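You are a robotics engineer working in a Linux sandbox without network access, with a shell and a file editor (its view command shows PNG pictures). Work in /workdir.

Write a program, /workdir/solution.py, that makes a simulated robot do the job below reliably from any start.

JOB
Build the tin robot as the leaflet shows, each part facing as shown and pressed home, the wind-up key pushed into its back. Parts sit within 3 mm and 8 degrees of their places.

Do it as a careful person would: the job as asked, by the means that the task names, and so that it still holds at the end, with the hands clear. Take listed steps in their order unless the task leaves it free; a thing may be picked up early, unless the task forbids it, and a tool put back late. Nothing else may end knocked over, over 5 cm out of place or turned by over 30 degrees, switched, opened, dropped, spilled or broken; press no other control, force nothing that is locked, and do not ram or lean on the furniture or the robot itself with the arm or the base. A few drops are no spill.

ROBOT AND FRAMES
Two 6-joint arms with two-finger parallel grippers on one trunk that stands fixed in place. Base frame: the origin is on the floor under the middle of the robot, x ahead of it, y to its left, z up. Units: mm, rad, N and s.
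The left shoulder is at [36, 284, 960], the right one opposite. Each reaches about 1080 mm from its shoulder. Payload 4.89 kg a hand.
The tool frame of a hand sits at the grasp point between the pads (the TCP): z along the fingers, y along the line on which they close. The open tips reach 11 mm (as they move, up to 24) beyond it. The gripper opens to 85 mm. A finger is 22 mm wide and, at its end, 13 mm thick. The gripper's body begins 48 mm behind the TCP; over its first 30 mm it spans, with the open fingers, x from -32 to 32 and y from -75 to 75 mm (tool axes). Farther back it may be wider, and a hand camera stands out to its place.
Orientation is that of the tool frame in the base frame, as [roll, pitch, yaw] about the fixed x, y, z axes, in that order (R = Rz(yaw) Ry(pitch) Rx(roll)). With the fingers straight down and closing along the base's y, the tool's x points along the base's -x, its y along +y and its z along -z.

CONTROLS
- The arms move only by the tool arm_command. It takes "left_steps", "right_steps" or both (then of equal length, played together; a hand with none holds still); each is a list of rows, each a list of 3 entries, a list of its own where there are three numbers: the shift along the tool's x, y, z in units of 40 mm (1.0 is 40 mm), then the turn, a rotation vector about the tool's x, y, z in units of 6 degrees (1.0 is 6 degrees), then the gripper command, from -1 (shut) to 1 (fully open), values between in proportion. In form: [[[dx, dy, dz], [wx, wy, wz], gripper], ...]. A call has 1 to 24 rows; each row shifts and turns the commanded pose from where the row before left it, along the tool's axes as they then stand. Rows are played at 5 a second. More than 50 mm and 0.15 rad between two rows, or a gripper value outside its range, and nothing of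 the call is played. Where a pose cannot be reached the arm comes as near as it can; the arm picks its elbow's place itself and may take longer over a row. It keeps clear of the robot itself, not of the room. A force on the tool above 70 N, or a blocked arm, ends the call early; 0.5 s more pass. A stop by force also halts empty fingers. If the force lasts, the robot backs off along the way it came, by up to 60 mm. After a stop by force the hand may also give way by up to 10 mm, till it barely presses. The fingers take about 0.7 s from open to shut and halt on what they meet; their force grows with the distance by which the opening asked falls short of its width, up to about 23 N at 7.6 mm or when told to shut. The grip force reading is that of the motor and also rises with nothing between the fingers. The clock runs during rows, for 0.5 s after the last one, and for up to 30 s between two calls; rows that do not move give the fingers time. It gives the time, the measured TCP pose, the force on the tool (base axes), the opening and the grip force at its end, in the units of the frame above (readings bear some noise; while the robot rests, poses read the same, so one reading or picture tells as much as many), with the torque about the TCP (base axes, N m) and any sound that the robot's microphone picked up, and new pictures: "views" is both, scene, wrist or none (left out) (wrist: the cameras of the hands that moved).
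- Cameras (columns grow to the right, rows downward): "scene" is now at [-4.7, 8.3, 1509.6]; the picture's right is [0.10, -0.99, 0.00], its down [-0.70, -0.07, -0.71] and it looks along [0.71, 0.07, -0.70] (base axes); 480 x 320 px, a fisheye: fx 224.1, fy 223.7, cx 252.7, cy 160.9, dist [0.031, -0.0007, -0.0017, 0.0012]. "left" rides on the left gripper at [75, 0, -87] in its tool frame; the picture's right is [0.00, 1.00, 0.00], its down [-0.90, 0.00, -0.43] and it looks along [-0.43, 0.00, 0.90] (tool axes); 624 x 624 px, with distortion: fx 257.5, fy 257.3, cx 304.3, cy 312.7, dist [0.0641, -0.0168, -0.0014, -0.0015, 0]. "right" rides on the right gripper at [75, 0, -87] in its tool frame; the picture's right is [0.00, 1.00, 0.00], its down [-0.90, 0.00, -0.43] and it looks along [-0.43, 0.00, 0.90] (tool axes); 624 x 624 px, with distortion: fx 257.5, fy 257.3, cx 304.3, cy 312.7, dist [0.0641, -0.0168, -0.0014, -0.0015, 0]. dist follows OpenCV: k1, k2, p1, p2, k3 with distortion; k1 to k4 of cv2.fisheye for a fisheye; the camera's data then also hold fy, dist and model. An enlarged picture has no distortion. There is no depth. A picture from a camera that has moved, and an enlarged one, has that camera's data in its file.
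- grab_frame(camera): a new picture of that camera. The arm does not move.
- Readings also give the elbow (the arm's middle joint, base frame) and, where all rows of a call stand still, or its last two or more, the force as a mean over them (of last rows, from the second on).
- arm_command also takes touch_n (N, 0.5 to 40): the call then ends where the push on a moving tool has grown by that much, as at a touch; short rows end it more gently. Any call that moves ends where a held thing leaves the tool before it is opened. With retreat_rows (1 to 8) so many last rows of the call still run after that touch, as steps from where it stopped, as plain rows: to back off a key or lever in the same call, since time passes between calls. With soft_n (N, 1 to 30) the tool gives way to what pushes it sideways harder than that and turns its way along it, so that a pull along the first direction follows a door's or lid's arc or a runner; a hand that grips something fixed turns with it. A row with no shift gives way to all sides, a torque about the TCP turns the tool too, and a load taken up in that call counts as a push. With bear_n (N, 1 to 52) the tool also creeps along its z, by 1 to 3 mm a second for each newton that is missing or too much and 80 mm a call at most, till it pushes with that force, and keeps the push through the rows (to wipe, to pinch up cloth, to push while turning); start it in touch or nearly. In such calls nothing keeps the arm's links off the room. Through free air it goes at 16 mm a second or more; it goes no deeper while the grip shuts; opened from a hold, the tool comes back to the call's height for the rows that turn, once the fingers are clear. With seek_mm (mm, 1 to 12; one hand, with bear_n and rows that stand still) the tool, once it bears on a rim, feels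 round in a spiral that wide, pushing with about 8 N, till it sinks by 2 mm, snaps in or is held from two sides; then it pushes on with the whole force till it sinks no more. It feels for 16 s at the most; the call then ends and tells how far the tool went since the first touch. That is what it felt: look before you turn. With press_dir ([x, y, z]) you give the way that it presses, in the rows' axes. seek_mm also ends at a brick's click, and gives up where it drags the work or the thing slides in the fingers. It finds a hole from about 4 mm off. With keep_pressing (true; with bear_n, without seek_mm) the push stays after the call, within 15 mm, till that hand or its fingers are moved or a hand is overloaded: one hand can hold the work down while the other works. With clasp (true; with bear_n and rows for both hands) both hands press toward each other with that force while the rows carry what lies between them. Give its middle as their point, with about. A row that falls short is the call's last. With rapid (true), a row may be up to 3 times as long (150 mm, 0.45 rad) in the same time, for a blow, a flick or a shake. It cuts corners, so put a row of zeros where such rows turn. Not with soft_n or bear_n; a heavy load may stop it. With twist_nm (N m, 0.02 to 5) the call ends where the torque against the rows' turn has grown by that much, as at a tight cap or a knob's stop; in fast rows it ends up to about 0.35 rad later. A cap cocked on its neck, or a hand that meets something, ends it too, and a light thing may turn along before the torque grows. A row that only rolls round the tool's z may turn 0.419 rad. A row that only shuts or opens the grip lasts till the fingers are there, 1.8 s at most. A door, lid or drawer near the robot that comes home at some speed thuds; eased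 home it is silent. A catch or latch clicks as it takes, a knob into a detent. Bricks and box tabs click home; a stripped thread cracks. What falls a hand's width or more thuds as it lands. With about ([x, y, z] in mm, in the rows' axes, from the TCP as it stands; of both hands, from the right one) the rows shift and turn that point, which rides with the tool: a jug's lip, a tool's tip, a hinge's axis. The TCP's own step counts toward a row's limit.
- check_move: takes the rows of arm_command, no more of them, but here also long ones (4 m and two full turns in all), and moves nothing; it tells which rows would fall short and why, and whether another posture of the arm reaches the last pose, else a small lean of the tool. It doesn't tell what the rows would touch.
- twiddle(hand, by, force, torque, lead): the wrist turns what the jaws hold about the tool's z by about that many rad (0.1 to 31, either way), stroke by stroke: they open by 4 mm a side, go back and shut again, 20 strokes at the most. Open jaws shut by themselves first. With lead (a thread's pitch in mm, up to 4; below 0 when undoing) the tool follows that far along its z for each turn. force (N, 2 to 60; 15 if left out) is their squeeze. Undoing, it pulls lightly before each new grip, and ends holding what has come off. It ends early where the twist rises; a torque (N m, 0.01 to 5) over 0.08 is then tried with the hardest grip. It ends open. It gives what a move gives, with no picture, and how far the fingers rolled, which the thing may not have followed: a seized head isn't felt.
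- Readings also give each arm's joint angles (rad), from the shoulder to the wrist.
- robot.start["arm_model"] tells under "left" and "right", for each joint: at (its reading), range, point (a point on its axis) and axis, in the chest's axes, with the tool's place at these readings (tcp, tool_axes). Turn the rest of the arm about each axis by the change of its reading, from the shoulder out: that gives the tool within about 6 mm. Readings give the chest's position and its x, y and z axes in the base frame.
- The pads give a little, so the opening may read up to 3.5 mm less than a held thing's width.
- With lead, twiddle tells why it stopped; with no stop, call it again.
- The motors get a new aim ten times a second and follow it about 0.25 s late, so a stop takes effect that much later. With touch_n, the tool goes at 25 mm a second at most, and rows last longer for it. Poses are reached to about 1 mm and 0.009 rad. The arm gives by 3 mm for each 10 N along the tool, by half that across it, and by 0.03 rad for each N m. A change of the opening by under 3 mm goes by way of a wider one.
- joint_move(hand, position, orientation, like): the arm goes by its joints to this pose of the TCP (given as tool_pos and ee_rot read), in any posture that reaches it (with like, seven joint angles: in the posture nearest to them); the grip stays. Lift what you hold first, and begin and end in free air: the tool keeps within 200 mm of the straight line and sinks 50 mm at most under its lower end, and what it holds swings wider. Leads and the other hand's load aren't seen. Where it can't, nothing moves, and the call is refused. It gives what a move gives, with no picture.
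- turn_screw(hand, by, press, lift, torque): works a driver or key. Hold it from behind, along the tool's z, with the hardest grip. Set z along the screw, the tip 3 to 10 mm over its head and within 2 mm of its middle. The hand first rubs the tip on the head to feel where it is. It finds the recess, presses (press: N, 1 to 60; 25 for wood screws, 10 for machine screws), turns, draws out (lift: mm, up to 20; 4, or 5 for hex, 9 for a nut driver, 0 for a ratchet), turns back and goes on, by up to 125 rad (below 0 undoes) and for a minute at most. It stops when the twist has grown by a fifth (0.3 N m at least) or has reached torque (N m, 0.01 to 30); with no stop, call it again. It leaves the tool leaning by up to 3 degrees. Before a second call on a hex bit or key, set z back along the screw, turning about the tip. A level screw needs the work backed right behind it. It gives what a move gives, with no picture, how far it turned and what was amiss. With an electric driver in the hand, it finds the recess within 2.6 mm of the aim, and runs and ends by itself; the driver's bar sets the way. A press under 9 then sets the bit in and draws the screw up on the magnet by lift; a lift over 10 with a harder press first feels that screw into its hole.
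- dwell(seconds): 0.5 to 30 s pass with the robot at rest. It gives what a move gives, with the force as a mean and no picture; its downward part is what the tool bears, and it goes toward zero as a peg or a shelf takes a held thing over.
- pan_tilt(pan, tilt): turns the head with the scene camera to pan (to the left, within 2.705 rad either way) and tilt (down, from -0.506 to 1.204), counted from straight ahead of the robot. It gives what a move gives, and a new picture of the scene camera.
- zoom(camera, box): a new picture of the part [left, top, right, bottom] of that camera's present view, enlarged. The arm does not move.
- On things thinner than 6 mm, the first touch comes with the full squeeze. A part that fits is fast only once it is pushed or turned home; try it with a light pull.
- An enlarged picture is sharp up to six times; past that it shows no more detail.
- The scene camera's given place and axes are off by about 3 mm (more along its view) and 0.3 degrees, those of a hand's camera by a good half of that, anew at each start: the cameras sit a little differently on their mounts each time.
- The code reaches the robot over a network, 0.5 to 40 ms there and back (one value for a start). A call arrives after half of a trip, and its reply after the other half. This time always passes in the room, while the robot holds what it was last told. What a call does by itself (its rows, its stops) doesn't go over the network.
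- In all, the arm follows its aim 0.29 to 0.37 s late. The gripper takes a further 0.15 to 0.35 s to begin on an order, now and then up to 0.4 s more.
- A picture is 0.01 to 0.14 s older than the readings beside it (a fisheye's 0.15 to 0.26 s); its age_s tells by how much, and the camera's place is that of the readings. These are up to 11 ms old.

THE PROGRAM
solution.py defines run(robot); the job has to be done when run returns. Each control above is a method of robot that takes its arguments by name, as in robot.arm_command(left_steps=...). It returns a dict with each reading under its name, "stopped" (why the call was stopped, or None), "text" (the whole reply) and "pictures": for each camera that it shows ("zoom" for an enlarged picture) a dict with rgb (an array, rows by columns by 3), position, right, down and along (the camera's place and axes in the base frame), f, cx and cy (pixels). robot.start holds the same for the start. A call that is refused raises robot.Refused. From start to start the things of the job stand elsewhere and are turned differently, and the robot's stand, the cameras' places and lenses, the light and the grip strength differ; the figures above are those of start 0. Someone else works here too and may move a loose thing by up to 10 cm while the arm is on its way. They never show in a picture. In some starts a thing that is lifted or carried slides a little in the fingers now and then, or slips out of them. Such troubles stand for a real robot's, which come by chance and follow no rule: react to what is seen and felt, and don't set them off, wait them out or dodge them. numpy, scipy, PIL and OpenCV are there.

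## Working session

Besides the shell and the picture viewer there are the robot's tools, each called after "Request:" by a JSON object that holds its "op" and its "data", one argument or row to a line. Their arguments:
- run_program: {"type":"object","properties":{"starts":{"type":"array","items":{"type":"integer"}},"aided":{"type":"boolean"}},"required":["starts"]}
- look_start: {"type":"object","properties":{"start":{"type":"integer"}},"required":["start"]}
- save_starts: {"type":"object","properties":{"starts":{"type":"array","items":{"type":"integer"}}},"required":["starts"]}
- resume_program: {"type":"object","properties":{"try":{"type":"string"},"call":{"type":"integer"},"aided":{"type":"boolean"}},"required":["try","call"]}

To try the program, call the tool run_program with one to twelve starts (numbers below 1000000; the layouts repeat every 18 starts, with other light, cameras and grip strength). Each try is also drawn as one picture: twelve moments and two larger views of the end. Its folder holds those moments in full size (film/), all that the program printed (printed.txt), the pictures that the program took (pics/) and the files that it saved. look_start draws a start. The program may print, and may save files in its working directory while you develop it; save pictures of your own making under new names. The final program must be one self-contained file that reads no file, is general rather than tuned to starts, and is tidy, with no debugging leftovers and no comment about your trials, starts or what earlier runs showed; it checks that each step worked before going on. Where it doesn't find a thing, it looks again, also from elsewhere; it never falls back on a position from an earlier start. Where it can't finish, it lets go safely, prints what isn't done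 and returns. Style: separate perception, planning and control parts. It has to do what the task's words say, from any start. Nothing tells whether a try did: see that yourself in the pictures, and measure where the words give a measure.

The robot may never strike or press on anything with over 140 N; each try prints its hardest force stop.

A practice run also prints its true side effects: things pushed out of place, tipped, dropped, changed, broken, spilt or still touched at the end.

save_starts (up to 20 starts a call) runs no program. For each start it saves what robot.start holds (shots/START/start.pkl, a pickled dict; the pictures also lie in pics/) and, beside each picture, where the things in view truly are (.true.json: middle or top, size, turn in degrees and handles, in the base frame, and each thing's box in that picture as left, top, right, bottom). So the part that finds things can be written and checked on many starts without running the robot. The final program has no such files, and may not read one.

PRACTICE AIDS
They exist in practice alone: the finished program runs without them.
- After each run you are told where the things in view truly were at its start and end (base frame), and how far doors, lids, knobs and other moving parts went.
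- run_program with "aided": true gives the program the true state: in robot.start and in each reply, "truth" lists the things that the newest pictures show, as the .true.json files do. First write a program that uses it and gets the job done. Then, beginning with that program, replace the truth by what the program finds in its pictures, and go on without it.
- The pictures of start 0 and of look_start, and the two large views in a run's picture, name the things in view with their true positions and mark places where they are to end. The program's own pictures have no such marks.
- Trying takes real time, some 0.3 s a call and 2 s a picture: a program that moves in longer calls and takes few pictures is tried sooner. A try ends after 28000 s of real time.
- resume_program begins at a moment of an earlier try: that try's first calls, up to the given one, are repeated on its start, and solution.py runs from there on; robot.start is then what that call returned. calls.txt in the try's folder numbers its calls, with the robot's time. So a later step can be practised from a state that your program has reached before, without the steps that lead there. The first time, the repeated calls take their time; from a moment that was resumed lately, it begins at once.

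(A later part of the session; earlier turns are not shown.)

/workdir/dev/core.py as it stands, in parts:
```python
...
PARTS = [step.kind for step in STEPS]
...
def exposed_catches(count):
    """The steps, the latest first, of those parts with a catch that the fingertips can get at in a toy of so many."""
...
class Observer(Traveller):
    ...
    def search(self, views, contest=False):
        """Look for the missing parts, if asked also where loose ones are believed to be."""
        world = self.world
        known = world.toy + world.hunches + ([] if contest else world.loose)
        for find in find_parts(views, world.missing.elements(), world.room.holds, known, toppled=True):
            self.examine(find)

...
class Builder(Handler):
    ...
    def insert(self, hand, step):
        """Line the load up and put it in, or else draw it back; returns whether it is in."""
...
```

```bash
cd /workdir && grep -n "Step(" src/*.py | head -30; grep -n "^GRIPS" -A22 src/*.py; grep -n "class Step" -A12 src/*.py; grep -n "Step = " -B3 -A28 src/*.py
```

```text
src/e_grasp.py:17:    Step('feet', np.eye(4), 0),
src/e_grasp.py:18:    *(Step('lamp', shift(s * 22, -25, 15.9), 7, 26) for s in SIDES),
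src/e_grasp.py:19:    *(Step('leg', shift(s * 22, 6.2, 15.9), 66) for s in SIDES),
src/e_grasp.py:20:    Step('hip', shift(0, 6.2, 70), 12, 26),
src/e_grasp.py:21:    Step('motor', shift(0, 6.2, 86.2), 8),
src/e_grasp.py:22:    Step('chest', shift(0, 6.2, 86), 8, 26),
src/e_grasp.py:23:    Step('panel', shift(0, -19.7, 98.3), 23.2),
src/e_grasp.py:24:    Step('key', shift(0, 31.7, 109), 34.5, 0, (0, 1, 0)),
src/e_grasp.py:25:    Step('yoke', shift(0, 6.2, 125.7), 22.3, 26),
src/e_grasp.py:26:    *(Step('arm', shift(s * 52.4, 6.2, 130.7), 10, 6) for s in SIDES),
src/e_grasp.py:27:    Step('collar', shift(0, 6.2, 155.7), 20.6),
src/e_grasp.py:28:    Step('head', shift(0, 6.2, 164.7), 11.6, 26),
src/e_grasp.py:29:    Step('beacon', shift(0, 6.2, 200.7), 7, 26),
src/e_grasp.py:30:    *(Step('aerial', shift(s * 18.6, 6.2, 200.7) @ turn(z=np.pi * (s < 0)), 7, 20) for s in SIDES),
src/e_grasp.py:5:GRIPS = {
src/e_grasp.py-6-    'feet': Grip('x', 52, 60, 0, 6.2), 'lamp': Grip('x', 17.9, 2), 'leg': Grip('y', 30, 30),
src/e_grasp.py-7-    'hip': Grip('y', 57, 2.5, 0, -1.6), 'motor': Grip('y', 27.8, 22), 'chest': Grip('y', 50, 42),
src/e_grasp.py-8-    'panel': Grip('x', 40.2, 25.5, 0, -14.6), 'key': Grip('x', 38.8, 1.5, 0, 25), 'yoke': Grip('y', 10.4, 31.7),
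src/e_grasp.py-9-    'arm': Grip('y', 27.8, 17), 'collar': Grip('y', 28.1, 1.5), 'head': Grip('y', 39.6, 14),
src/e_grasp.py-10-    'beacon': Grip('y', 19.8, 2), 'aerial': Grip('y', 12, 2, 4, 0),
src/e_grasp.py-11-}
src/e_grasp.py-12-
src/e_grasp.py-13-# A step: the part's seat in the frame of the feet, how deep it goes in, the most force (N) to use
src/e_grasp.py-14-# on its catch (none if it has no catch), and the side from which it comes.
src/e_grasp.py-15-Step = collections.namedtuple('Step', 'kind seat depth catch side', defaults=(0, (0, 0, 1)))
src/e_grasp.py-16-STEPS = [
src/e_grasp.py-17-    Step('feet', np.eye(4), 0),
src/e_grasp.py-18-    *(Step('lamp', shift(s * 22, -25, 15.9), 7, 26) for s in SIDES),
src/e_grasp.py-19-    *(Step('leg', shift(s * 22, 6.2, 15.9), 66) for s in SIDES),
src/e_grasp.py-20-    Step('hip', shift(0, 6.2, 70), 12, 26),
src/e_grasp.py-21-    Step('motor', shift(0, 6.2, 86.2), 8),
src/e_grasp.py-22-    Step('chest', shift(0, 6.2, 86), 8, 26),
src/e_grasp.py-23-    Step('panel', shift(0, -19.7, 98.3), 23.2),
src/e_grasp.py-24-    Step('key', shift(0, 31.7, 109), 34.5, 0, (0, 1, 0)),
src/e_grasp.py-25-    Step('yoke', shift(0, 6.2, 125.7), 22.3, 26),
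src/e_grasp.py-26-    *(Step('arm', shift(s * 52.4, 6.2, 130.7), 10, 6) for s in SIDES),
src/e_grasp.py-27-    Step('collar', shift(0, 6.2, 155.7), 20.6),
src/e_grasp.py-12-
src/e_grasp.py-13-# A step: the part's seat in the frame of the feet, how deep it goes in, the most force (N) to use
src/e_grasp.py-14-# on its catch (none if it has no catch), and the side from which it comes.
src/e_grasp.py:15:Step = collections.namedtuple('Step', 'kind seat depth catch side', defaults=(0, (0, 0, 1)))
src/e_grasp.py-16-STEPS = [
src/e_grasp.py-17-    Step('feet', np.eye(4), 0),
src/e_grasp.py-18-    *(Step('lamp', shift(s * 22, -25, 15.9), 7, 26) for s in SIDES),
src/e_grasp.py-19-    *(Step('leg', shift(s * 22, 6.2, 15.9), 66) for s in SIDES),
src/e_grasp.py-20-    Step('hip', shift(0, 6.2, 70), 12, 26),
src/e_grasp.py-21-    Step('motor', shift(0, 6.2, 86.2), 8),
src/e_grasp.py-22-    Step('chest', shift(0, 6.2, 86), 8, 26),
src/e_grasp.py-23-    Step('panel', shift(0, -19.7, 98.3), 23.2),
src/e_grasp.py-24-    Step('key', shift(0, 31.7, 109), 34.5, 0, (0, 1, 0)),
src/e_grasp.py-25-    Step('yoke', shift(0, 6.2, 125.7), 22.3, 26),
src/e_grasp.py-26-    *(Step('arm', shift(s * 52.4, 6.2, 130.7), 10, 6) for s in SIDES),
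src/e_grasp.py-27-    Step('collar', shift(0, 6.2, 155.7), 20.6),
src/e_grasp.py-28-    Step('head', shift(0, 6.2, 164.7), 11.6, 26),
src/e_grasp.py-29-    Step('beacon', shift(0, 6.2, 200.7), 7, 26),
src/e_grasp.py-30-    *(Step('aerial', shift(s * 18.6, 6.2, 200.7) @ turn(z=np.pi * (s < 0)), 7, 20) for s in SIDES),
src/e_grasp.py-31-]
src/e_grasp.py-32-PARTS = [step.kind for step in STEPS]
src/e_grasp.py-33-KEY = PARTS.index('key')
src/e_grasp.py-34-YAWS = np.arange(8) * np.pi / 4
src/e_grasp.py-35-LIFT = shift(z=82)
src/e_grasp.py-36-OVER_PARTS = TABLE_BOX.at(shift(z=66))
src/e_grasp.py-37-HAND_BODY = np.vstack([block(*spans) for spans in hand_blocks(0)[:4]])
src/e_grasp.py-38-
src/e_grasp.py-39-# A grasp: pose is the part's pose, turned by its symmetry, and grip the tool's pose in that frame.
src/e_grasp.py-40-Grasp = collections.namedtuple('Grasp', 'hand pose grip width opening')
src/e_grasp.py-41-
src/e_grasp.py-42-
src/e_grasp.py-43-@functools.lru_cache(maxsize=None)
```

```bash
cd /workdir && for r in 033_start16 036_start1 036_start15 037_start6 037_start8; do echo "=== $r"; grep -n "heard\|PUSH\|INJECT\|RELATCH\|== state\|after inject" runs/$r/trace.txt | cut -c1-200 | sed 's/{.soft_n.: 30, .touch_n.: 3}/T3/; s/Stopped: //' | awk '/== state 7 chest/{f=1} f' | grep -v "== state \(8\|9\)" | head -60; done 2>&1 | cut -c1-170 | head -220
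```

```text
=== 033_start16
129:[426 c188] == state 7 chest call 188 cpu 81
133:[442 c196]    > l {} [ 1.1  0.2 -0.6] w 0.0 z 884.3 heard: thud | stopped in row 16 (left hand): the held thing left 
136:[446 c196] == state look_around call 196 cpu 82
166:[522 c221] == state 7 chest call 221 cpu 141
174:[554 c235]    > l {'bear_n': 7} [-0.2  0.1  5.7] w 50.0 z 890.5 heard: snap 
208:[657 c284] == state 10 yoke call 284 cpu 156
216:[673 c290] == state look_around call 290 cpu 158
277:[833 c338] == state 10 yoke call 338 cpu 230
283:[857 c349]    > l T3 [ 0.7 -0.2 -0.9] w 10.1 z 923.6 heard: snap | stopped in row 12 (left hand): the force on the to 
288:[863 c352] == state 11 arm call 352 cpu 233
294:[888 c364]    > l T3 [-0.6 -0.1  1. ] w 27.9 z 913.4 heard: snap | stopped in row 10 (left hand): the force on the to 
299:[894 c367] == state 12 arm call 367 cpu 236
305:[925 c381]    > r T3 [0.1 0.2 0.7] w 27.8 z 913.2 heard: snap, pop | stopped in row 10 (right hand): the force on the t 
310:[931 c384]   PUSH yoke 20
313:[944 c389] == state 13 collar call 389 cpu 239
323:[974 c405] == state 14 head call 405 cpu 241
339:[1023 c429]    > r {'bear_n': 15} [-1.3 -1.2 11.9] w 40.1 z 942.0 heard: snap 
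343:[1028 c432] == state 15 beacon call 432 cpu 244
352:[1056 c446]    > r {'bear_n': 12} [-1.5 -2.  10.9] w 19.7 z 967.6 heard: snap 
356:[1061 c449] == state 16 aerial call 449 cpu 245
362:[1085 c462]    > r T3 [0.4 0.3 1. ] w 12.0 z 967.9 heard: snap | stopped in row 8 (right hand): the force on the to 
367:[1090 c465] == state 17 aerial call 465 cpu 247
374:[1116 c478]    > r {'bear_n': 6} [-0.8 -3.   5.5] w 11.9 z 968.0 heard: snap 
396:[1141 c488] == state end call 488 cpu 255
=== 036_start1
95:[365 c170] == state 7 chest call 170 cpu 52
104:[400 c187]    > l {'bear_n': 7} [-0.3  0.6  5.2] w 50.2 z 895.3 heard: snap 
124:[467 c218]   PUSH chest 20
150:[512 c244] == state 10 yoke call 244 cpu 66
159:[537 c258]    > l {'bear_n': 7} [-1.1  0.7  5.9] w 9.8 z 923.9 heard: snap 
163:[542 c261] == state 11 arm call 261 cpu 68
167:[556 c268]    > r {} [-0.3 -0.3  0.9] w 0.1 z 999.2 heard: thud | stopped in row 17 (right hand): the held thing lef 
170:[561 c268] == state look_around call 268 cpu 69
205:[635 c302] == state 11 arm call 302 cpu 86
211:[662 c315]    > l T3 [-0.3 -0.1  1.3] w 27.7 z 912.9 heard: snap | stopped in row 10 (left hand): the force on the to 
216:[667 c318]   PUSH arm 12
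218:[677 c322]    > r {'bear_n': 12} [-0.6  1.9 11.3] w 13.8 z 919.2 heard: pop, pop 
219:[680 c323]   PUSH yoke 20
220:[682 c325]    > r T3 [ 1.1 -0.4  0. ] w 0.0 z 941.4 heard: snap | stopped in row 13 (right hand): the force on the t 
221:[685 c326]    > r {'bear_n': 20} [-1.7 -2.  19.7] w 0.0 z 940.6 heard: pop 
222:[688 c327] == state 12 arm call 327 cpu 88
259:[790 c365]    > l T3 [0.1 1.2 0. ] w 27.9 z 922.9 heard: snap | stopped in row 5 (left hand): the force on the too 
265:[795 c369]   PUSH arm 12
266:[802 c372]    > r T3 [ 0.4 -0.1  0.2] w 14.2 z 919.8 heard: snap | stopped in row 13 (right hand): the force on the t 
267:[805 c373]    > r {'bear_n': 12} [-0.7 -0.3 10.2] w 14.2 z 918.7 heard: pop, pop 
268:[808 c374]   PUSH yoke 20
269:[810 c376]    > r T3 [ 1.1 -0.5  0.4] w 0.0 z 941.8 heard: snap, snap, snap | stopped in row 12 (right hand): the force on the t 
270:[813 c377]    > r {'bear_n': 20} [-1.5 -1.4 19.4] w 0.0 z 940.6 heard: pop 
271:[816 c378] == state 13 collar call 378 cpu 108
282:[844 c393]   PUSH arm 12
284:[849 c396]    > r {'bear_n': 12} [-1.3 -2.7 11.6] w 13.8 z 918.7 heard: pop, pop 
285:[852 c397]   PUSH yoke 20
286:[854 c399]    > r T3 [ 0.6 -0.8  0.5] w 0.1 z 941.5 heard: snap, snap, snap | stopped in row 12 (right hand): the force on the t 
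288:[859 c401] == state 14 head call 401 cpu 110
292:[878 c409]    > r {} [ 0.2 -0.5 -1.4] w 0.1 z 965.1 heard: thud | stopped in row 14 (right hand): the held thing lef 
295:[882 c409] == state look_around call 409 cpu 110
324:[924 c432] == state 14 head call 432 cpu 135
372:[1068 c484]    > r {'bear_n': 15} [-2.9 -1.5 13.3] w 40.0 z 942.4 heard: snap 
376:[1073 c487] == state 15 beacon call 487 cpu 156
385:[1104 c502]    > r {'bear_n': 12} [-1.6 -0.8 11.5] w 19.7 z 967.1 heard: snap 
389:[1109 c505] == state 16 aerial call 505 cpu 157
395:[1134 c519]    > r T3 [ 1.4 -0.3  1.2] w 11.9 z 968.9 heard: snap | stopped in row 8 (right hand): the force on the to 
400:[1139 c522] == state 17 aerial call 522 cpu 160
406:[1162 c534]    > r T3 [0.5 0.4 1.5] w 12.0 z 968.9 heard: snap | stopped in row 9 (right hand): the force on the to 
411:[1167 c537]   PUSH aerial 20
414:[1174 c541]   PUSH beacon 20
504:[1268 c580] == state end call 580 cpu 177
=== 036_start15
113:[403 c190] == state 7 chest call 190 cpu 54
121:[436 c207]    > l {'bear_n': 6} [-0.4 -0.1  6.7] w 50.1 z 890.6 heard: snap 
141:[485 c235]   PUSH chest 20
143:[495 c239]    > l {'bear_n': 20} [-4.2 -0.1 17.5] w 37.4 z 908.9 heard: pop 
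166:[536 c261] == state 10 yoke call 261 cpu 68
175:[569 c275]    > l {'bear_n': 7} [-0.6  0.7  6.6] w 10.1 z 923.6 heard: snap 
179:[574 c278] == state 11 arm call 278 cpu 71
185:[603 c291]    > r T3 [-0.4 -0.2  0.7] w 27.6 z 912.8 heard: snap | stopped in row 10 (right hand): the force on the t 
190:[609 c294]   PUSH arm 12
192:[614 c297]    > r {'bear_n': 12} [-1.1  0.8 11.4] w 13.8 z 919.1 heard: pop 
193:[617 c298]   PUSH yoke 20
194:[624 c301]    > l T3 [ 0.6 -0.2  0.1] w 0.0 z 941.3 heard: snap | stopped in row 13 (left hand): the force on the to 
195:[627 c302]    > l {'bear_n': 20} [-0.6  1.5 20.2] w 0.0 z 940.3 heard: pop 
196:[630 c303] == state 12 arm call 303 cpu 74
202:[656 c317]    > r T3 [0.2 0.8 0.5] w 27.9 z 912.6 heard: snap, snap | stopped in row 10 (right hand): the force on the t 
207:[661 c320]   PUSH arm 12
209:[671 c324]    > l {'bear_n': 12} [-1.4 -0.7 12. ] w 14.2 z 919.3 heard: pop 
210:[674 c325]   PUSH yoke 20
211:[676 c327]    > l T3 [-0.4  0.1  1.9] w 0.0 z 941.3 heard: snap | stopped in row 13 (left hand): the force on the to 
213:[682 c329] == state 13 collar call 329 cpu 76
223:[714 c345]   PUSH arm 12
225:[724 c349]    > l {'bear_n': 12} [-0.4 -1.  11.3] w 14.3 z 919.1 heard: pop 
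226:[727 c350]   PUSH yoke 20
227:[728 c352]    > l T3 [0.3 1.4 0.5] w 0.0 z 941.4 heard: snap | stopped in row 13 (left hand): the force on the to 
228:[731 c353]    > l {'bear_n': 20} [-1.5  2.3 20.1] w 0.0 z 940.5 heard: pop 
229:[734 c354] == state 14 head call 354 cpu 79
235:[762 c367]    > r T3 [ 0.4 -0.1 -1.8] w 40.0 z 950.8 heard: snap | stopped in row 7 (right hand): the force on the to 
244:[773 c374]   PUSH head 18.2
246:[780 c377]    > l {'bear_n': 18.2} [-2.1  1.2 15.4] w 25.4 z 964.9 heard: snap 
250:[783 c379] == state 15 beacon call 379 cpu 83
259:[811 c393]    > r {'bear_n': 12} [-1.1 -1.3 10.9] w 20.0 z 968.4 heard: snap 
263:[815 c396] == state 16 aerial call 396 cpu 85
270:[839 c409]    > r {'bear_n': 6} [-1.2 -0.1  6.3] w 12.2 z 967.4 heard: snap 
275:[844 c412] == state 17 aerial call 412 cpu 86
281:[866 c424]    > r T3 [ 0.3 -0.5  0.3] w 12.0 z 968.0 heard: snap | stopped in row 9 (right hand): the force on the to 
286:[872 c427]   PUSH aerial 20
289:[884 c432]   PUSH beacon 20
391:[1004 c480] == state end call 480 cpu 102
=== 037_start6
97:[352 c171] == state 7 chest call 171 cpu 42
104:[380 c185]    > l T3 [ 1.  -0.1 -1.3] w 50.1 z 890.5 heard: snap | stopped in row 8 (left hand): the force on the too 
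119:[420 c205] INJECT
120:[420 c205]   PUSH chest 0.0 22 unlatched 0
122:[428 c208]    > r {'bear_n': 22} [-1.2 -2.5 19.7] w 36.8 z 910.2 heard: pop 
123:[430 c209] after inject 1
124:[430 c209]   PUSH chest 0.0 0 unlatched 1
126:[436 c212]   PUSH chest 0.0 5 unlatched 1
129:[443 c216]   PUSH chest 0.0 0 unlatched 1
131:[448 c219] RELATCHED 1 3
154:[488 c241] == state 10 yoke call 241 cpu 53
161:[519 c257]    > l T3 [ 1.   0.1 -1.5] w 10.0 z 922.4 heard: snap | stopped in row 13 (left hand): the force on the to 
169:[530 c263] INJECT
170:[530 c263]   PUSH yoke 0.0 26 unlatched 1
173:[543 c268] after inject 1
174:[543 c268] == state 11 arm call 268 cpu 55
180:[568 c281]    > l T3 [-1.   0.4 -0.2] w 27.8 z 914.0 heard: snap | stopped in row 10 (left hand): the force on the to 
185:[574 c284] INJECT
186:[574 c284]   PUSH arm -52.4 6 unlatched 1
189:[586 c289] after inject 1
190:[586 c289] == state 12 arm call 289 cpu 58
196:[620 c303]    > r T3 [ 0.7 -0.1 -0.3] w 28.0 z 912.6 heard: snap | stopped in row 10 (right hand): the force on the t 
201:[626 c306] INJECT
202:[626 c306]   PUSH arm 52.4 12 unlatched 1
204:[636 c310]    > l {'bear_n': 12} [-0.8 -2.  11.4] w 13.9 z 919.2 heard: pop 
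205:[638 c311] after inject 2
206:[638 c311]   PUSH arm 52.4 0 unlatched 2
207:[640 c313]    > l T3 [-0.5  1.4  1. ] w 13.6 z 919.9 heard: snap | stopped in row 13 (left hand): the force on the to 
208:[644 c314]   PUSH arm -52.4 0 unlatched 1
210:[656 c318]   PUSH yoke 0.0 0 unlatched 1
212:[662 c321]   PUSH arm 52.4 5 unlatched 1
215:[676 c326]   PUSH arm -52.4 5 unlatched 1
218:[690 c331]   PUSH yoke 0.0 5 unlatched 1
221:[698 c335]   PUSH arm 52.4 0 unlatched 1
223:[710 c339]   PUSH arm -52.4 0 unlatched 1
225:[722 c343]   PUSH yoke 0.0 0 unlatched 1
227:[728 c346] RELATCHED 1 6
228:[728 c346] == state 13 collar call 346 cpu 63
238:[758 c363] INJECT
239:[758 c363]   PUSH arm -52.4 12 unlatched 1
241:[763 c366]    > r {'bear_n': 12} [-2.   1.5 12.3] w 13.3 z 919.1 heard: pop 
242:[766 c367] after inject 2
243:[766 c367]   PUSH arm 52.4 0 unlatched 2
244:[773 c370]    > l T3 [0.2 0.3 0.7] w 13.3 z 920.0 heard: snap | stopped in row 13 (left hand): the force on the to 
245:[777 c371]   PUSH arm -52.4 0 unlatched 1
247:[790 c375]   PUSH yoke 0.0 0 unlatched 1
249:[796 c378]   PUSH arm 52.4 5 unlatched 1
252:[809 c383]   PUSH arm -52.4 5 unlatched 1
255:[824 c388]   PUSH yoke 0.0 5 unlatched 1
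258:[831 c392]   PUSH arm 52.4 0 unlatched 1
260:[843 c396]   PUSH arm -52.4 0 unlatched 1
262:[856 c400]   PUSH yoke 0.0 0 unlatched 1
264:[861 c403] RELATCHED 1 6
265:[861 c403] == state 14 head call 403 cpu 67
275:[895 c420]    > l {'bear_n': 15} [-3.7  1.7 13.8] w 40.1 z 943.7 heard: snap 
279:[899 c423] == state 15 beacon call 423 cpu 70
288:[929 c439]    > r {'bear_n': 12} [-1.1 -0.8 10.9] w 19.8 z 967.2 heard: snap 
293:[936 c443] INJECT
294:[936 c443]   PUSH beacon 0.0 26 unlatched 1
296:[946 c447]    > l {'bear_n': 26} [-1.3  1.2 23.2] w 0.1 z 983.4 heard: pop 
=== 037_start8
138:[437 c205] == state 7 chest call 205 cpu 66
147:[468 c220]    > l {'bear_n': 7} [-0.2  0.   6.1] w 50.1 z 889.6 heard: snap 
161:[509 c241] INJECT
162:[509 c241]   PUSH chest 0.0 22 unlatched 0
164:[522 c246]    > l {'bear_n': 22} [-1.1  1.6 21.2] w 37.1 z 910.1 heard: pop 
166:[525 c247] after inject 1
167:[525 c247]   PUSH chest 0.0 0 unlatched 1
169:[531 c250]   PUSH chest 0.0 5 unlatched 1
172:[538 c254]   PUSH chest 0.0 0 unlatched 1
174:[544 c257] RELATCHED 1 3
197:[589 c280] == state 10 yoke call 280 cpu 79
204:[606 c286] == state look_around call 286 cpu 79
234:[672 c311] == state 10 yoke call 311 cpu 110
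243:[701 c323]    > l {'bear_n': 7} [-0.4  0.7  6.1] w 10.3 z 923.4 heard: snap 
249:[709 c328] INJECT
250:[709 c328]   PUSH yoke 0.0 26 unlatched 1
253:[718 c332] after inject 1
254:[718 c332] == state 11 arm call 332 cpu 113
260:[744 c345]    > r T3 [ 0.  -0.6 -0.4] w 27.7 z 912.6 heard: snap | stopped in row 10 (right hand): the force on the t 
265:[749 c348] INJECT
266:[749 c348]   PUSH arm -52.4 6 unlatched 1
269:[763 c353] after inject 1
270:[763 c353] == state 12 arm call 353 cpu 118
276:[793 c368]    > l T3 [0.3 0.7 0.7] w 28.0 z 917.0 heard: snap | stopped in row 9 (left hand): the force on the too 
281:[798 c371] INJECT
282:[798 c371]   PUSH arm 52.4 12 unlatched 1
284:[804 c374]    > l {'bear_n': 12} [-1.  -1.7 12.4] w 13.2 z 918.7 heard: pop, pop 
285:[807 c375] after inject 3
286:[807 c375]   PUSH arm 52.4 0 unlatched 3
287:[808 c377]    > l T3 [-0.7 -0.2  1.9] w 13.2 z 920.2 heard: snap, snap | stopped in row 14 (left hand): the force on the to 
288:[812 c378]   PUSH arm -52.4 0 unlatched 1
290:[819 c381]   PUSH yoke 0.0 0 unlatched 1
291:[821 c383]    > l T3 [-0.1 -0.5 -0.3] w 0.1 z 941.9 heard: snap | stopped in row 13 (left hand): the force on the to 
292:[825 c384] RELATCHED 0 7
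293:[825 c384] == state 13 collar call 384 cpu 122
304:[857 c402] INJECT
305:[857 c402]   PUSH arm -52.4 12 unlatched 0
307:[868 c406]    > l {'bear_n': 12} [-1.   3.4 12.4] w 14.0 z 919.0 heard: pop, pop 
308:[871 c407] after inject 2
309:[871 c407]   PUSH arm 52.4 0 unlatched 2
310:[873 c409]    > l T3 [0.4 0.4 1. ] w 14.0 z 919.8 heard: snap | stopped in row 13 (left hand): the force on the to 
311:[878 c410]   PUSH arm -52.4 0 unlatched 1
313:[884 c413]   PUSH yoke 0.0 0 unlatched 1
314:[886 c415]    > l T3 [0.  0.9 0.1] w 0.1 z 942.1 heard: snap | stopped in row 13 (left hand): the force on the to 
315:[890 c416] RELATCHED 0 7
316:[890 c416] == state 14 head call 416 cpu 125
326:[924 c434]    > r {'bear_n': 15} [-3.9 -2.  12.4] w 39.8 z 942.9 heard: snap 
330:[929 c437] == state 15 beacon call 437 cpu 129
339:[954 c450]    > r {'bear_n': 12} [ 0.  -1.2 11.3] w 20.2 z 968.6 heard: snap 
343:[960 c453] INJECT
344:[960 c453]   PUSH beacon 0.0 26 unlatched 0
```

```bash
cd /workdir && sed -n 248,292p runs/038_start26/calls.txt | tr '\n' ';'; echo; sed -n 234,250p runs/038_start25/calls.txt | tr '\n' ';'; echo; python3 - <<'EOF'
import sys; sys.path.insert(0,'/workdir/dev')
from core import *
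for c in range(1,19): print(c, PARTS[c-1], [s.kind for s in exposed_catches(c)])
EOF
ls runs/038_start26/pics | sed -n 1,200p | tr '\n' ' '
```

```text
248 525.0 s zoom;249 529.1 s arm_command;250 530.8 s arm_command;251 537.3 s arm_command;252 538.8 s arm_command;253 540.3 s arm_command;254 540.3 s zoom;255 540.3 s zoom;256 542.4 s arm_command;257 545.1 s arm_command;258 546.6 s arm_command;259 547.9 s arm_command;260 547.9 s zoom;261 552.8 s arm_command;262 555.6 s arm_command;263 558.7 s arm_command;264 560.0 s arm_command;265 561.5 s arm_command;266 564.5 s arm_command;267 565.8 s arm_command;268 567.3 s arm_command;269 570.4 s arm_command;270 572.0 s arm_command;271 573.3 s arm_command;272 575.0 s arm_command;273 578.1 s arm_command;274 579.8 s arm_command;275 581.0 s arm_command;276 582.7 s arm_command;277 585.8 s arm_command;278 587.0 s arm_command;279 588.5 s arm_command;280 591.7 s arm_command;281 593.0 s arm_command;282 596.1 s arm_command;283 598.0 s arm_command;284 601.1 s arm_command;285 601.1 s zoom;286 605.3 s arm_command;287 606.8 s arm_command;288 613.3 s arm_command;289 616.0 s arm_command;290 617.5 s arm_command;291 617.5 s zoom;292 617.6 s zoom;
234 501.4 s arm_command;235 503.0 s arm_command;236 504.0 s arm_command;237 509.6 s arm_command;238 513.2 s arm_command;239 515.0 s arm_command;240 515.0 s zoom;241 515.1 s zoom;242 517.3 s arm_command;243 520.5 s arm_command;244 521.9 s arm_command;245 523.1 s arm_command;246 523.1 s zoom;247 528.4 s arm_command;248 533.2 s arm_command;249 533.2 s zoom;250 537.3 s arm_command;
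1 feet []
2 lamp ['lamp']
3 lamp ['lamp', 'lamp']
4 leg []
5 leg []
6 hip ['hip']
7 motor ['hip']
8 chest ['chest']
9 panel ['chest']
10 key ['chest']
11 yoke ['yoke']
12 arm ['arm', 'yoke']
13 arm ['arm', 'arm', 'yoke']
14 collar ['arm', 'arm', 'yoke']
15 head ['head', 'arm', 'arm']
16 beacon ['beacon', 'head', 'arm', 'arm']
17 aerial ['aerial', 'beacon', 'head', 'arm']
18 aerial ['aerial', 'aerial', 'beacon', 'head']
000_left.json 000_left.png 000_right.json 000_right.png 000_scene.json 000_scene.png 002_zoom.json 002_zoom.png 003_zoom.json 003_zoom.png 005_zoom.json 005_zoom.png 006_zoom.json 006_zoom.png 009_zoom.json 009_zoom.png 010_zoom.json 010_zoom.png 012_zoom.json 012_zoom.png 013_zoom.json 013_zoom.png 016_zoom.json 016_zoom.png 018_zoom.json 018_zoom.png 021_zoom.json 021_zoom.png 023_zoom.json 023_zoom.png 026_zoom.json 026_zoom.png 028_zoom.json 028_zoom.png 031_zoom.json 031_zoom.png 033_zoom.json 033_zoom.png 037_zoom.json 037_zoom.png 038_zoom.json 038_zoom.png 042_zoom.json 042_zoom.png 045_zoom.json 045_zoom.png 054_zoom.json 054_zoom.png 057_zoom.json 057_zoom.png 068_zoom.json 068_zoom.png 070_zoom.json 070_zoom.png 080_zoom.json 080_zoom.png 085_zoom.json 085_zoom.png 091_zoom.json 091_zoom.png 092_zoom.json 092_zoom.png 100_zoom.json 100_zoom.png 106_zoom.json 106_zoom.png 115_zoom.json 115_zoom.png 116_zoom.json 116_zoom.png 124_zoom.json 124_zoom.png 127_zoom.json 127_zoom.png 135_zoom.json 135_zoom.png 136_zoom.json 136_zoom.png 142_zoom.json 142_zoom.png 146_zoom.json 146_zoom.png 152_zoom.json 152_zoom.png 153_zoom.json 153_zoom.png 159_zoom.json 159_zoom.png 163_zoom.json 163_zoom.png 170_zoom.json 170_zoom.png 171_zoom.json 171_zoom.png 179_zoom.json 179_zoom.png 183_zoom.json 183_zoom.png 190_zoom.json 190_zoom.png 191_zoom.json 191_zoom.png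 199_zoom.json 199_zoom.png 203_zoom.json 203_zoom.png 211_zoom.json 211_zoom.png 212_zoom.json 212_zoom.png 219_zoom.json 219_zoom.png 224_zoom.json 224_zoom.png 232_zoom.json 232_zoom.png 233_zoom.json 233_zoom.png 240_zoom.json 240_zoom.png 246_zoom.json 246_zoom.png 253_zoom.json 253_zoom.png 254_zoom.json 254_zoom.png 258_zoom.json 258_zoom.png 259_zoom.json 259_zoom.png 261_zoom.json 261_zoom.png 262_zoom.json 262_zoom.png 265_zoom.json 265_zoom.png 268_zoom.json 268_zoom.png 274_zoom.json 274_zoom.png 275_zoom.json 275_zoom.png 281_zoom.json 281_zoom.png 286_zoom.json 286_zoom.png 292_zoom.json 292_zoom.png 293_zoom.json 293_zoom.png 298_zoom.json 298_zoom.png 325_zoom.json 325_zoom.png 332_zoom.json 332_zoom.png 333_zoom.json 333_zoom.png 338_zoom.json 338_zoom.png 342_zoom.json 342_zoom.png 347_zoom.json 347_zoom.png 348_zoom.json 348_zoom.png 358_zoom.json 358_zoom.png 360_zoom.json 360_zoom.png 366_zoom.json 366_zoom.png 367_zoom.json 367_zoom.png 379_zoom.json 379_zoom.png 382_zoom.json 382_zoom.png 387_zoom.json 387_zoom.png 388_zoom.json 388_zoom.png 400_zoom.json 400_zoom.png 404_zoom.json 404_zoom.png 410_zoom.json 410_zoom.png 411_zoom.json 411_zoom.png 420_zoom.json 420_zoom.png 422_zoom.json 422_zoom.png 430_zoom.json 430_zoom.png 434_zoom.json 434_zoom.png 441_zoom.json 441_zoom.png 
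```

```bash
cd /workdir && python3 - <<'EOF'
import re,glob,collections
C=collections.defaultdict(collections.Counter)
for f in sorted(glob.glob('runs/0[23]*/trace.txt')):
    if int(f[5:8])<27 : continue
    cur=None
    for l in open(f):
        m=re.search(r'== state (\d+) (\w+)',l)
        if m: cur=m.group(2)
        if 'PUSH' in l or 'INJECT' in l: cur=None
        if 'heard:' in l and 'snap' in l and cur:
            m=re.search(r"bear_n': ([\d.]+)",l)
            C[cur][m.group(1) if m else 'T']+=1
for k,v in C.items(): print(k,dict(v))
EOF
```

```text
lamp {'7': 4, '12': 38}
hip {'7': 16, '6': 1, 'T': 2}
chest {'7': 12, '6': 2, 'T': 4}
yoke {'T': 5, '7': 12, '12': 1}
arm {'T': 33, '6': 2}
head {'15': 16, 'T': 1}
beacon {'12': 17}
aerial {'6': 6, 'T': 27}
```

```bash
cd /workdir && sed -n 1,4p src/e_grasp.py; sed -n 43,172p src/e_grasp.py; grep -n "def fitting_grasps" -A22 src/e_grasp.py; cat build.sh; grep -h "stopped in row" runs/0[12]*/printed.txt | head -3 | cut -c1-400
```

```text
# The grip for fitting a part: its closing axis, the width there, the height of the fingertips, and its place.
Grip = collections.namedtuple('Grip', 'axis width height x y', defaults=(0.0, 0.0))
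@functools.lru_cache(maxsize=None)
def hand_boxes(width):
    return Boxes.of(hand_blocks(width))


def across(axis, flip, angle=0.0):
    """The tool's orientation when it closes along one of a part's axes, swung about that axis from straight above."""
    above = tool_at((0, 0, 0), flip + np.pi / 2 * (axis == 'x'))
    return turn(**{axis: angle}) @ turn(x=np.pi / 2 * (axis == 'z')) @ above


def fitting_grips(kind):
    """The grip for fitting, either way round: its cost, the tool's pose in the part's frame, and the width."""
    grip = GRIPS[kind]
    place = shift(grip.x, grip.y, grip.height + fingertip(grip.width))
    return [(0.0, place @ across(grip.axis, flip), grip.width) for flip in (0.0, np.pi)]


@functools.lru_cache(maxsize=None)
def pinches(kind, axis, angle, flip):
    """Where pads from one direction hold a part squarely: their frame, and each pinch's cost, place and width."""
    shape, span = SHAPES[kind], 100
    frame = shift(*shape.centre) @ across(axis, flip, angle)
    cloud = apply(inv(frame), shape.cloud)
    sides = np.full((2, 2 * span, 2 * span), -99.0)
    for side, sign in zip(sides, SIDES):
        np.maximum.at(side, tuple(cloud[:, ::2].round().astype(int).T + span), sign * cloud[:, 1])
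    low, high = maximum_filter(sides, (1, 27, 41))
    thickness = maximum_filter(sides, (1, 3, 3)).sum(0)
    held, well_held = (maximum_filter(thickness, pad) > low + high - 0.3 for pad in ((17, 31), (7, 25)))
    x, tip = np.mgrid[-span:span, 18 - span:18 + span]
    nearest = np.where(sides[0] > -99, tip - 18, span).min(1)
    clear = tip < np.minimum(minimum_filter1d(nearest, 45) + 38, nearest.min() + 56)[:, None]
    good = held & clear & (low + high > 9) & (low + high < 76)
    doubt = 1 - uniform_filter(held * 1.0, 7)
    cost = np.abs(x) / 10 + np.abs(tip - 8) / 20 + 1.5 * ~well_held + 8 * doubt + np.abs(high - low) / 20
    return frame, cost[good], np.stack([x, (high - low) / 2, tip], -1)[good], (low + high)[good]


def carrying_grips(kind, start, end):
    """Grips that take a part from one pose on the table and leave it at another, or within 2.5 mm above it."""
    count = 24 if start[2, :3] @ end[2, :3] > 0.9 else 48
    for axis, k, flip in itertools.product('xz' if kind in ROUND else 'xyz', range(count), (0.0, np.pi)):
        angle = 2 * np.pi * k / count
        way = across(axis, flip, angle)
        if all((pose @ way)[2, 2] < -0.2 and abs((pose @ way)[2, 1]) < 0.18 for pose in (start, end)):
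            frame, cost, tips, widths = pinches(kind, axis, angle, flip)
            for tool, least in ((start @ frame, 1.6), (end @ frame, -2.5)):
                height, tilt = apply(tool, tips)[:, 2] - TABLE_Z, np.arccos(min(-tool[2, 2], 1))
                lowest = height - 11 * abs(tool[2, 0]) - (widths / 2 + 16) * abs(tool[2, 1])
                clear = (lowest > least) & (height + 20 * np.cos(tilt) + (HAND_BODY @ tool[2, :3]).min() > 12)
                cost = cost + tilt * (1 + 2 * tilt) + np.where(clear, 0.5 * (2 - lowest).clip(0), np.inf)
            for _ in range(2):
                if np.isfinite(cost).any():
                    best = cost.argmin()
                    grip = frame @ shift(*tips[best] - (0, 0, fingertip(widths[best])))
                    if all(practicable(pose @ grip, widths[best] + 12) for pose in (start, end)):
                        yield 1 + cost[best], grip, widths[best]
                    cost = np.where(norm(tips - tips[best], axis=1) < 14, np.inf, cost)


def rightings(thing):
    """Firm rests nearer to upright that one grip can bring a part to; else poses from which it tips that way."""
    def gains(poses):
        poses = sorted((p for p in poses if p[2, 2] > min(thing.pose[2, 2] + 0.45, 0.99)), key=lambda p: -p[2, 2])
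        return [pose for pose in poses if any(carrying_grips(thing.kind, thing.pose, on_table(0, 0) @ pose))]

    angles = np.radians([135, 120, 105, 90, 75])
    tipped = [thing.pose @ turn(**{axis: angle}) for axis in 'xy' for angle in (*angles, *-angles)]
    return gains(rests(thing.kind, firm=True)) or gains(laid(thing.kind, pose) for pose in tipped)[:4]


def strain(hand, tool):
    """How awkward a pose is for the arm; None near the end of its reach or of the wrist's travel."""
    solved = solve_arm(hand, tool)
    if not solved or solved[0][2] < 0.36 or abs(solved[0][5]) > 2.85:
        return None
    return abs(solved[0][5]) + 0.5 / solved[0][2]


def access(hand, tool, opening, obstacles):
    """The clearance of an open hand that comes straight down to this pose; below zero where it cannot."""
    boxes = hand_boxes(round(opening))
    poses = [shift(z=s * LIFT[2, 3]) @ tool for s in (0, 0.5, 1)]
    if strain(hand, poses[0]) is None or strain(hand, poses[-1]) is None or \
            Boxes.join([Boxes.of(hand_blocks(opening)[:4]).at(tool), solve_arm(hand, tool)[1]]).gap(TABLE_BOX) < 12:
        return -1.0
    return min(clearance(hand, pose, boxes, obstacles, 15.0) or -1.0 for pose in poses)


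def practicable(tool, opening):
    """Whether an arm can hold the tool at this height and lean at all, given a handy spot and yaw."""
    poses = (shift(740, 300) @ turn(z=yaw) @ shift(*-tool[:2, 3]) @ tool for yaw in YAWS)
    return any(access('left', pose, opening, Boxes.of([])) > 0 for pose in poses)


def grasps(thing, grips, obstacles):
    """Ways to take a part with these grips, and their costs."""
    spins = 12 if thing.spins else 2 if thing.kind == 'motor' and thing.upright else 1
    for (cost, grip, width), hand, spin in itertools.product(grips, HANDS, range(spins)):
        pose = thing.pose @ turn(z=2 * np.pi * spin / spins)
        for play in (10, 6, 4):
            opening = min(width + 2 * play, OPEN)
            room = access(hand, pose @ grip, opening, obstacles)
            if room > 0.4 * play:
                total = cost + strain(hand, pose @ grip) + 20 / room + (10 - play) / 2
                yield total, Grasp(hand, pose, grip, width, opening)
            if room > 0.4 * play or room <= -1 and strain(hand, pose @ grip) is None:
                break


def withdrawn(step, distance):
    """A part's pose in the frame of the feet, so far short of its seat."""
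    return shift(*np.multiply(step.side, distance)) @ step.seat


def toy_at(feet, count):
    """The toy of so many parts with its feet at this pose."""
    return [Thing(step.kind, feet @ step.seat) for step in STEPS[:count]]


def pushes(step):
    """The opening, and the tool's poses in the frame of the feet, with which the fingertips rest on a seated part."""
    grip = GRIPS[step.kind]
    width = grip.width - 14 if grip.width > 20 else 0
    top = step.seat @ shift(grip.x, grip.y, SHAPES[step.kind].high[2] + fingertip(width))
    return width, [top @ across(grip.axis, flip) for flip in (0, np.pi)]


def exposed_catches(count):
215:    def fitting_grasps(self, thing, step, toy=None):
216-        """Grasps, with their costs, by which a part can be taken from where it is and seated."""
217-        grips = fitting_grips(thing.kind) if thing.upright else ()
218-        for cost, grasp in grasps(thing, grips, self.obstacles(thing.origin, toy)):
219-            stages = (step.seat, shift(z=50 * step.side[1]) @ withdrawn(step, step.depth + 16))
220-            strains = [strain(grasp.hand, self.stand @ stage @ grasp.grip) for stage in stages]
221-            if None not in strains:
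222-                yield cost + strains[0], grasp
223-
224-    def ready(self, thing):
225-        """Whether a part can be fitted from where it is once its turn has come."""
226-        count = max(k for k, kind in enumerate(PARTS) if kind == thing.kind)
227-        return any(self.fitting_grasps(thing, STEPS[count], toy_at(self.stand, count)))
228-
229-    def choose_site(self):
230-        """The place for the toy, facing the robot, that has fewest parts in its way."""
231-        def cost(site):
232-            distances = np.array([norm((thing.middle - site[:3, 3])[:2]) - thing.shape.radius / 2
233-                                  for thing in self.loose if thing.kind != 'feet'])
234-            near_edge = max(self.room.front + 130 - site[0, 3], 0)
235-            return ramp(-distances, -125, -75).sum() + abs(site[1, 3]) / 70 + near_edge / 30
236-
237-        self.site = min((on_table(x, y, -np.pi / 2) for x in range(660, 731, 10) for y in range(-60, 61, 15)), key=cost)
#!/bin/bash
# build.sh [dev [python lines]]: concatenates src into solution.py, with "dev" also the tracing harness
cd /workdir; cat src/[a-z]_*.py > dev/core.py; cp dev/core.py solution.py
if [ "$1" = dev ]; then cat dev/trace.py >> solution.py; shift; for l in "$@"; do if [ -f "$l" ]; then cat "$l"; else echo "$l"; fi; done >> solution.py; fi
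python3 -m py_compile solution.py
[91.2] put right [807.3 -45.5 820.6] F[ 0.   0.5 -1.6] w52.0 g22.7 right joints allow a turn about the tool's z of: [2.618, -3.316] | stopped in row 3 (right hand): the force on the tool changed by as much as was asked; the commanded pose now lies on the row's line, as far along as the tool got
[130.8] touch left [774.7 -24.1 782.8] F[-0.3 -0.4  2. ] w18.0 g22.9 left joints allow a turn about the tool's z of: [3.316, -2.618] | stopped in row 5 (left hand): the force on the tool changed by as much as was asked; the commanded pose now lies on the row's line, as far along as the tool got
[168.3] touch right [776.1 -68.5 787.3] F[ 0.2 -0.5  0.6] w18.1 g22.9 stopped in row 5 (right hand): the force on the tool changed
```

```bash
cd /workdir && sed -n '/^SHAPES/,/^}/p' src/a_shapes.py | head -40; grep -n "^def .*():" src/a_shapes.py; sed -n '/^def chest/,/^def collar/p' src/a_shapes.py | head -90; grep -n "def between" -A14 src/d_plan.py
```

```text
SHAPES = {
    'feet': feet_shape(), 'leg': leg_shape(), 'hip': hip_shape(), 'motor': motor_shape(),
    'chest': chest_shape(), 'panel': panel_shape(), 'key': key_shape(), 'yoke': yoke_shape(),
    'arm': arm_shape(), 'head': head_shape(), 'aerial': aerial_shape(),
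    'lamp': Shape([('yellow', lathe([(8.95, 0), (8.95, 8.6), (7.65, 12), (3.4, 14.6)]))], [circle(4.4, 0, side=-1)]),
    'beacon': Shape([('orange', lathe([(9.9, 0), (9.9, 10.4), (8.25, 15.3), (4, 19.3)]))], [circle(4.4, 0, side=-1)]),
    'collar': Shape([('red', lathe([(14.05, 0), (14.05, 9)], sides=32))], [circle(8.4, 9), circle(8.4, 0, side=-1)]),
}
205:def feet_shape():
214:def leg_shape():
221:def hip_shape():
230:def motor_shape():
236:def chest_shape():
246:def panel_shape():
255:def key_shape():
262:def yoke_shape():
275:def arm_shape():
285:def head_shape():
295:def aerial_shape():
def chest_shape():
    solids = [('steel', block((-27.3, 27.3), (-31.5, -25), (10, 12)))]
    for s in SIDES:
        solids += [('green', block((-35, 35), (s * 25, s * 22.3), (0, 62))),
                   ('green', block((s * 35, s * 32.3), (-22.3, 22.3), (0, 62))),
                   ('steel', block((s * 24.6, s * 27.3), (-29, -25), (12, 35.5))),
                   ('steel', block((s * 20.8, s * 27.3), (-31.5, -29), (12, 35.5)))]
    return Shape(solids, [circle(r, 25.4, (0, 0, 30), 'y') for r in (7.1, 4.2)])


def panel_shape():
    solids = [('cream', block((-24, 24), (-3.1, 0), (0, 42))),
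              ('cream', block((-20.1, 20.1), (-13.6, -1), (0, 42.1), 1.5))]
    solids += [('black', lathe([(7, -14.1), (7, -13)], (s * 9.5, 0, 30), 'y')) for s in SIDES]
    solids += [(colour, lathe([(3.15, -14.6), (3.15, -13)], (x, 0, 11), 'y', 12))
               for x, colour in ((-11, 'red'), (0, 'yellow'), (11, 'green'))]
    return Shape(solids)


def key_shape():
    solids = [('brass', lathe([(8, 0), (8, 18)], (0, 0, 7), 'y', 6)),
              ('steel', lathe([(1.9, -34), (2.9, -33), (2.9, 0)], (0, 0, 7), 'y', 16))]
    solids += [('brass', lathe([(9.9, 5), (9.9, 9)], (s * 9.5, 25, 0))) for s in SIDES]
    return Shape(solids, [circle(4.45, 7 + 2 * up, (s * 9.5, 25, 0), side=up) for s in SIDES for up in SIDES])


def yoke_shape():
    arrow = [(x, y, z) for z in (29, 30.2) for x, y in ((0, -24), (-8.2, -16.7), (8.2, -16.7))]
    solids = [('black', block((-38.6, 38.6), (-24.9, 24.9), (22.3, 30), 0.8)),
              ('steel', block((-5.2, 5.2), (-5.2, 5.2), (28, 50.6), 1)),
              ('yellow', block((-11.1, 11.1), (-25.2, -24), (22.9, 29.6))),
              ('yellow', np.array(arrow))]
    for s in SIDES:
        solids += [('black', block((s * 36, s * 39), (-13.8, 13.8), (0, 23))),
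                   ('black', block((s * 36, s * 64.1), (-13.8, 13.8), (0, 5), 0.5)),
                   ('steel', block((s * 48.6, s * 56.2), (-3.8, 3.8), (3, 15), 1))]
    return Shape(solids)


def arm_shape():
    around = np.arange(8) * np.pi / 4
    reach = 11.1 + 2.75 * np.cos(around)
    claw = [np.c_[reach * np.sin(a), reach * np.cos(a) - 54.8, 8.1 + 2.75 * np.sin(around)]
            for a in np.linspace(-2.42, 2.42, 9)]
    solids = [('green', block((-10.9, 10.9), (-13.9, 13.9), (0, 24), 3.8)),
              ('steel', lathe([(7.8, -13.9), (7.8, -43.2)], (0, 0, 8.1), 'y', 16))]
    return Shape(solids + [('red', np.vstack(claw[k:k + 2])) for k in range(8)], [oblong(4.3, 4.3, 0, -1)])


def head_shape():
    solids = [('cream', block((-25.9, 25.9), (-19.8, 19.8), (0, 36), 3.7)), ('steel', pin(4, 36, 42.9))]
    for s in SIDES:
        solids += [('steel', pin(2.55, 36, 42.9, s * 18.6, 0, 0.8)),
                   ('red', lathe([(6.7, s * 25), (6.7, s * 26.7), (6, s * 27.4)], (0, 0, 18.1), 'x')),
                   ('black', lathe([(6.9, -19), (6.9, -20)], (s * 11, 0, 22.5), 'y')),
                   ('yellow', lathe([(3.6, -19), (3.6, -21)], (s * 11, 0, 22.5), 'y', 12))]
    return Shape(solids, [oblong(5.7, 5.7, 0, -1)])


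def aerial_shape():
    return Shape([('blue', lathe([(6, 0), (6, 13), (2.7, 16.3)])),
                  ('steel', lathe([(1.3, 16.3), (1.3, 32)], sides=10)),
                  ('blue', lathe([(1.5, 30.5), (3.55, 32.9), (3.55, 34.9), (1.5, 37.2)], sides=16))])


SHAPES = {
    'feet': feet_shape(), 'leg': leg_shape(), 'hip': hip_shape(), 'motor': motor_shape(),
    'chest': chest_shape(), 'panel': panel_shape(), 'key': key_shape(), 'yoke': yoke_shape(),
    'arm': arm_shape(), 'head': head_shape(), 'aerial': aerial_shape(),
    'lamp': Shape([('yellow', lathe([(8.95, 0), (8.95, 8.6), (7.65, 12), (3.4, 14.6)]))], [circle(4.4, 0, side=-1)]),
    'beacon': Shape([('orange', lathe([(9.9, 0), (9.9, 10.4), (8.25, 15.3), (4, 19.3)]))], [circle(4.4, 0, side=-1)]),
    'collar': Shape([('red', lathe([(14.05, 0), (14.05, 9)], sides=32))], [circle(8.4, 9), circle(8.4, 0, side=-1)]),
}
ROUND = ('lamp', 'leg', 'collar', 'beacon', 'aerial')
REVERSIBLE = ('leg', 'collar', 'key')


def laid(kind, pose):
    """A part turned as in this pose, and touching the plane z = 0 near the origin."""
    return shift(*-pose[:2, 3], -apply(pose, SHAPES[kind].points)[:, 2].min()) @ pose


@functools.lru_cache(maxsize=None)
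def rests(kind, firm=False):
    """The poses in which a part can lie on the plane z = 0, or only those hard to upset; the most upright first."""
    shape, found = SHAPES[kind], [np.eye(4)]
    rocking = lathe([(np.sin(angle), -np.cos(angle)) for angle in (0.18, 0.4)[:1 + firm]], sides=12)
    if kind in ROUND:
        rocking = rocking[3::6]
    for down in sorted(shape.wrapping, key=lambda plane: -plane[3] - plane[:3] @ shape.centre):
119:def between(start, end, step=45.0, angle=0.14, laps=0):
120-    """Poses on the straight way from start (left out) to end; laps adds full turns of yaw."""
121-    (lean_a, yaw_a), (lean_b, yaw_b) = lean_and_yaw(start), lean_and_yaw(end)
122-    spin = wrap(yaw_b - yaw_a) + 2 * np.pi * laps
123-    way = end[:3, 3] - start[:3, 3]
124-    turning = np.sqrt(spin ** 2 + norm(lean_b - lean_a) ** 2 + norm(spin * np.cross(lean_a, lean_b)))
125-    count = int(max(norm(way) / step, 1.05 * turning / angle)) + 1
126-    return [shift(*start[:3, 3] + s * way) @ turn(*lean_a + s * (lean_b - lean_a)) @ turn(z=yaw_a + s * spin) @ DOWN
127-            for s in np.arange(1, count + 1) / count]
128-
129-
130-def detours(hand, start, end):
131-    """Lists of stops between start and end, the plainest first: none, over the top, or by way of open air."""
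132-    def raised(tool, height):
133-        """The pose lifted to a height, and drawn in toward the shoulder as far as the reach asks."""
```

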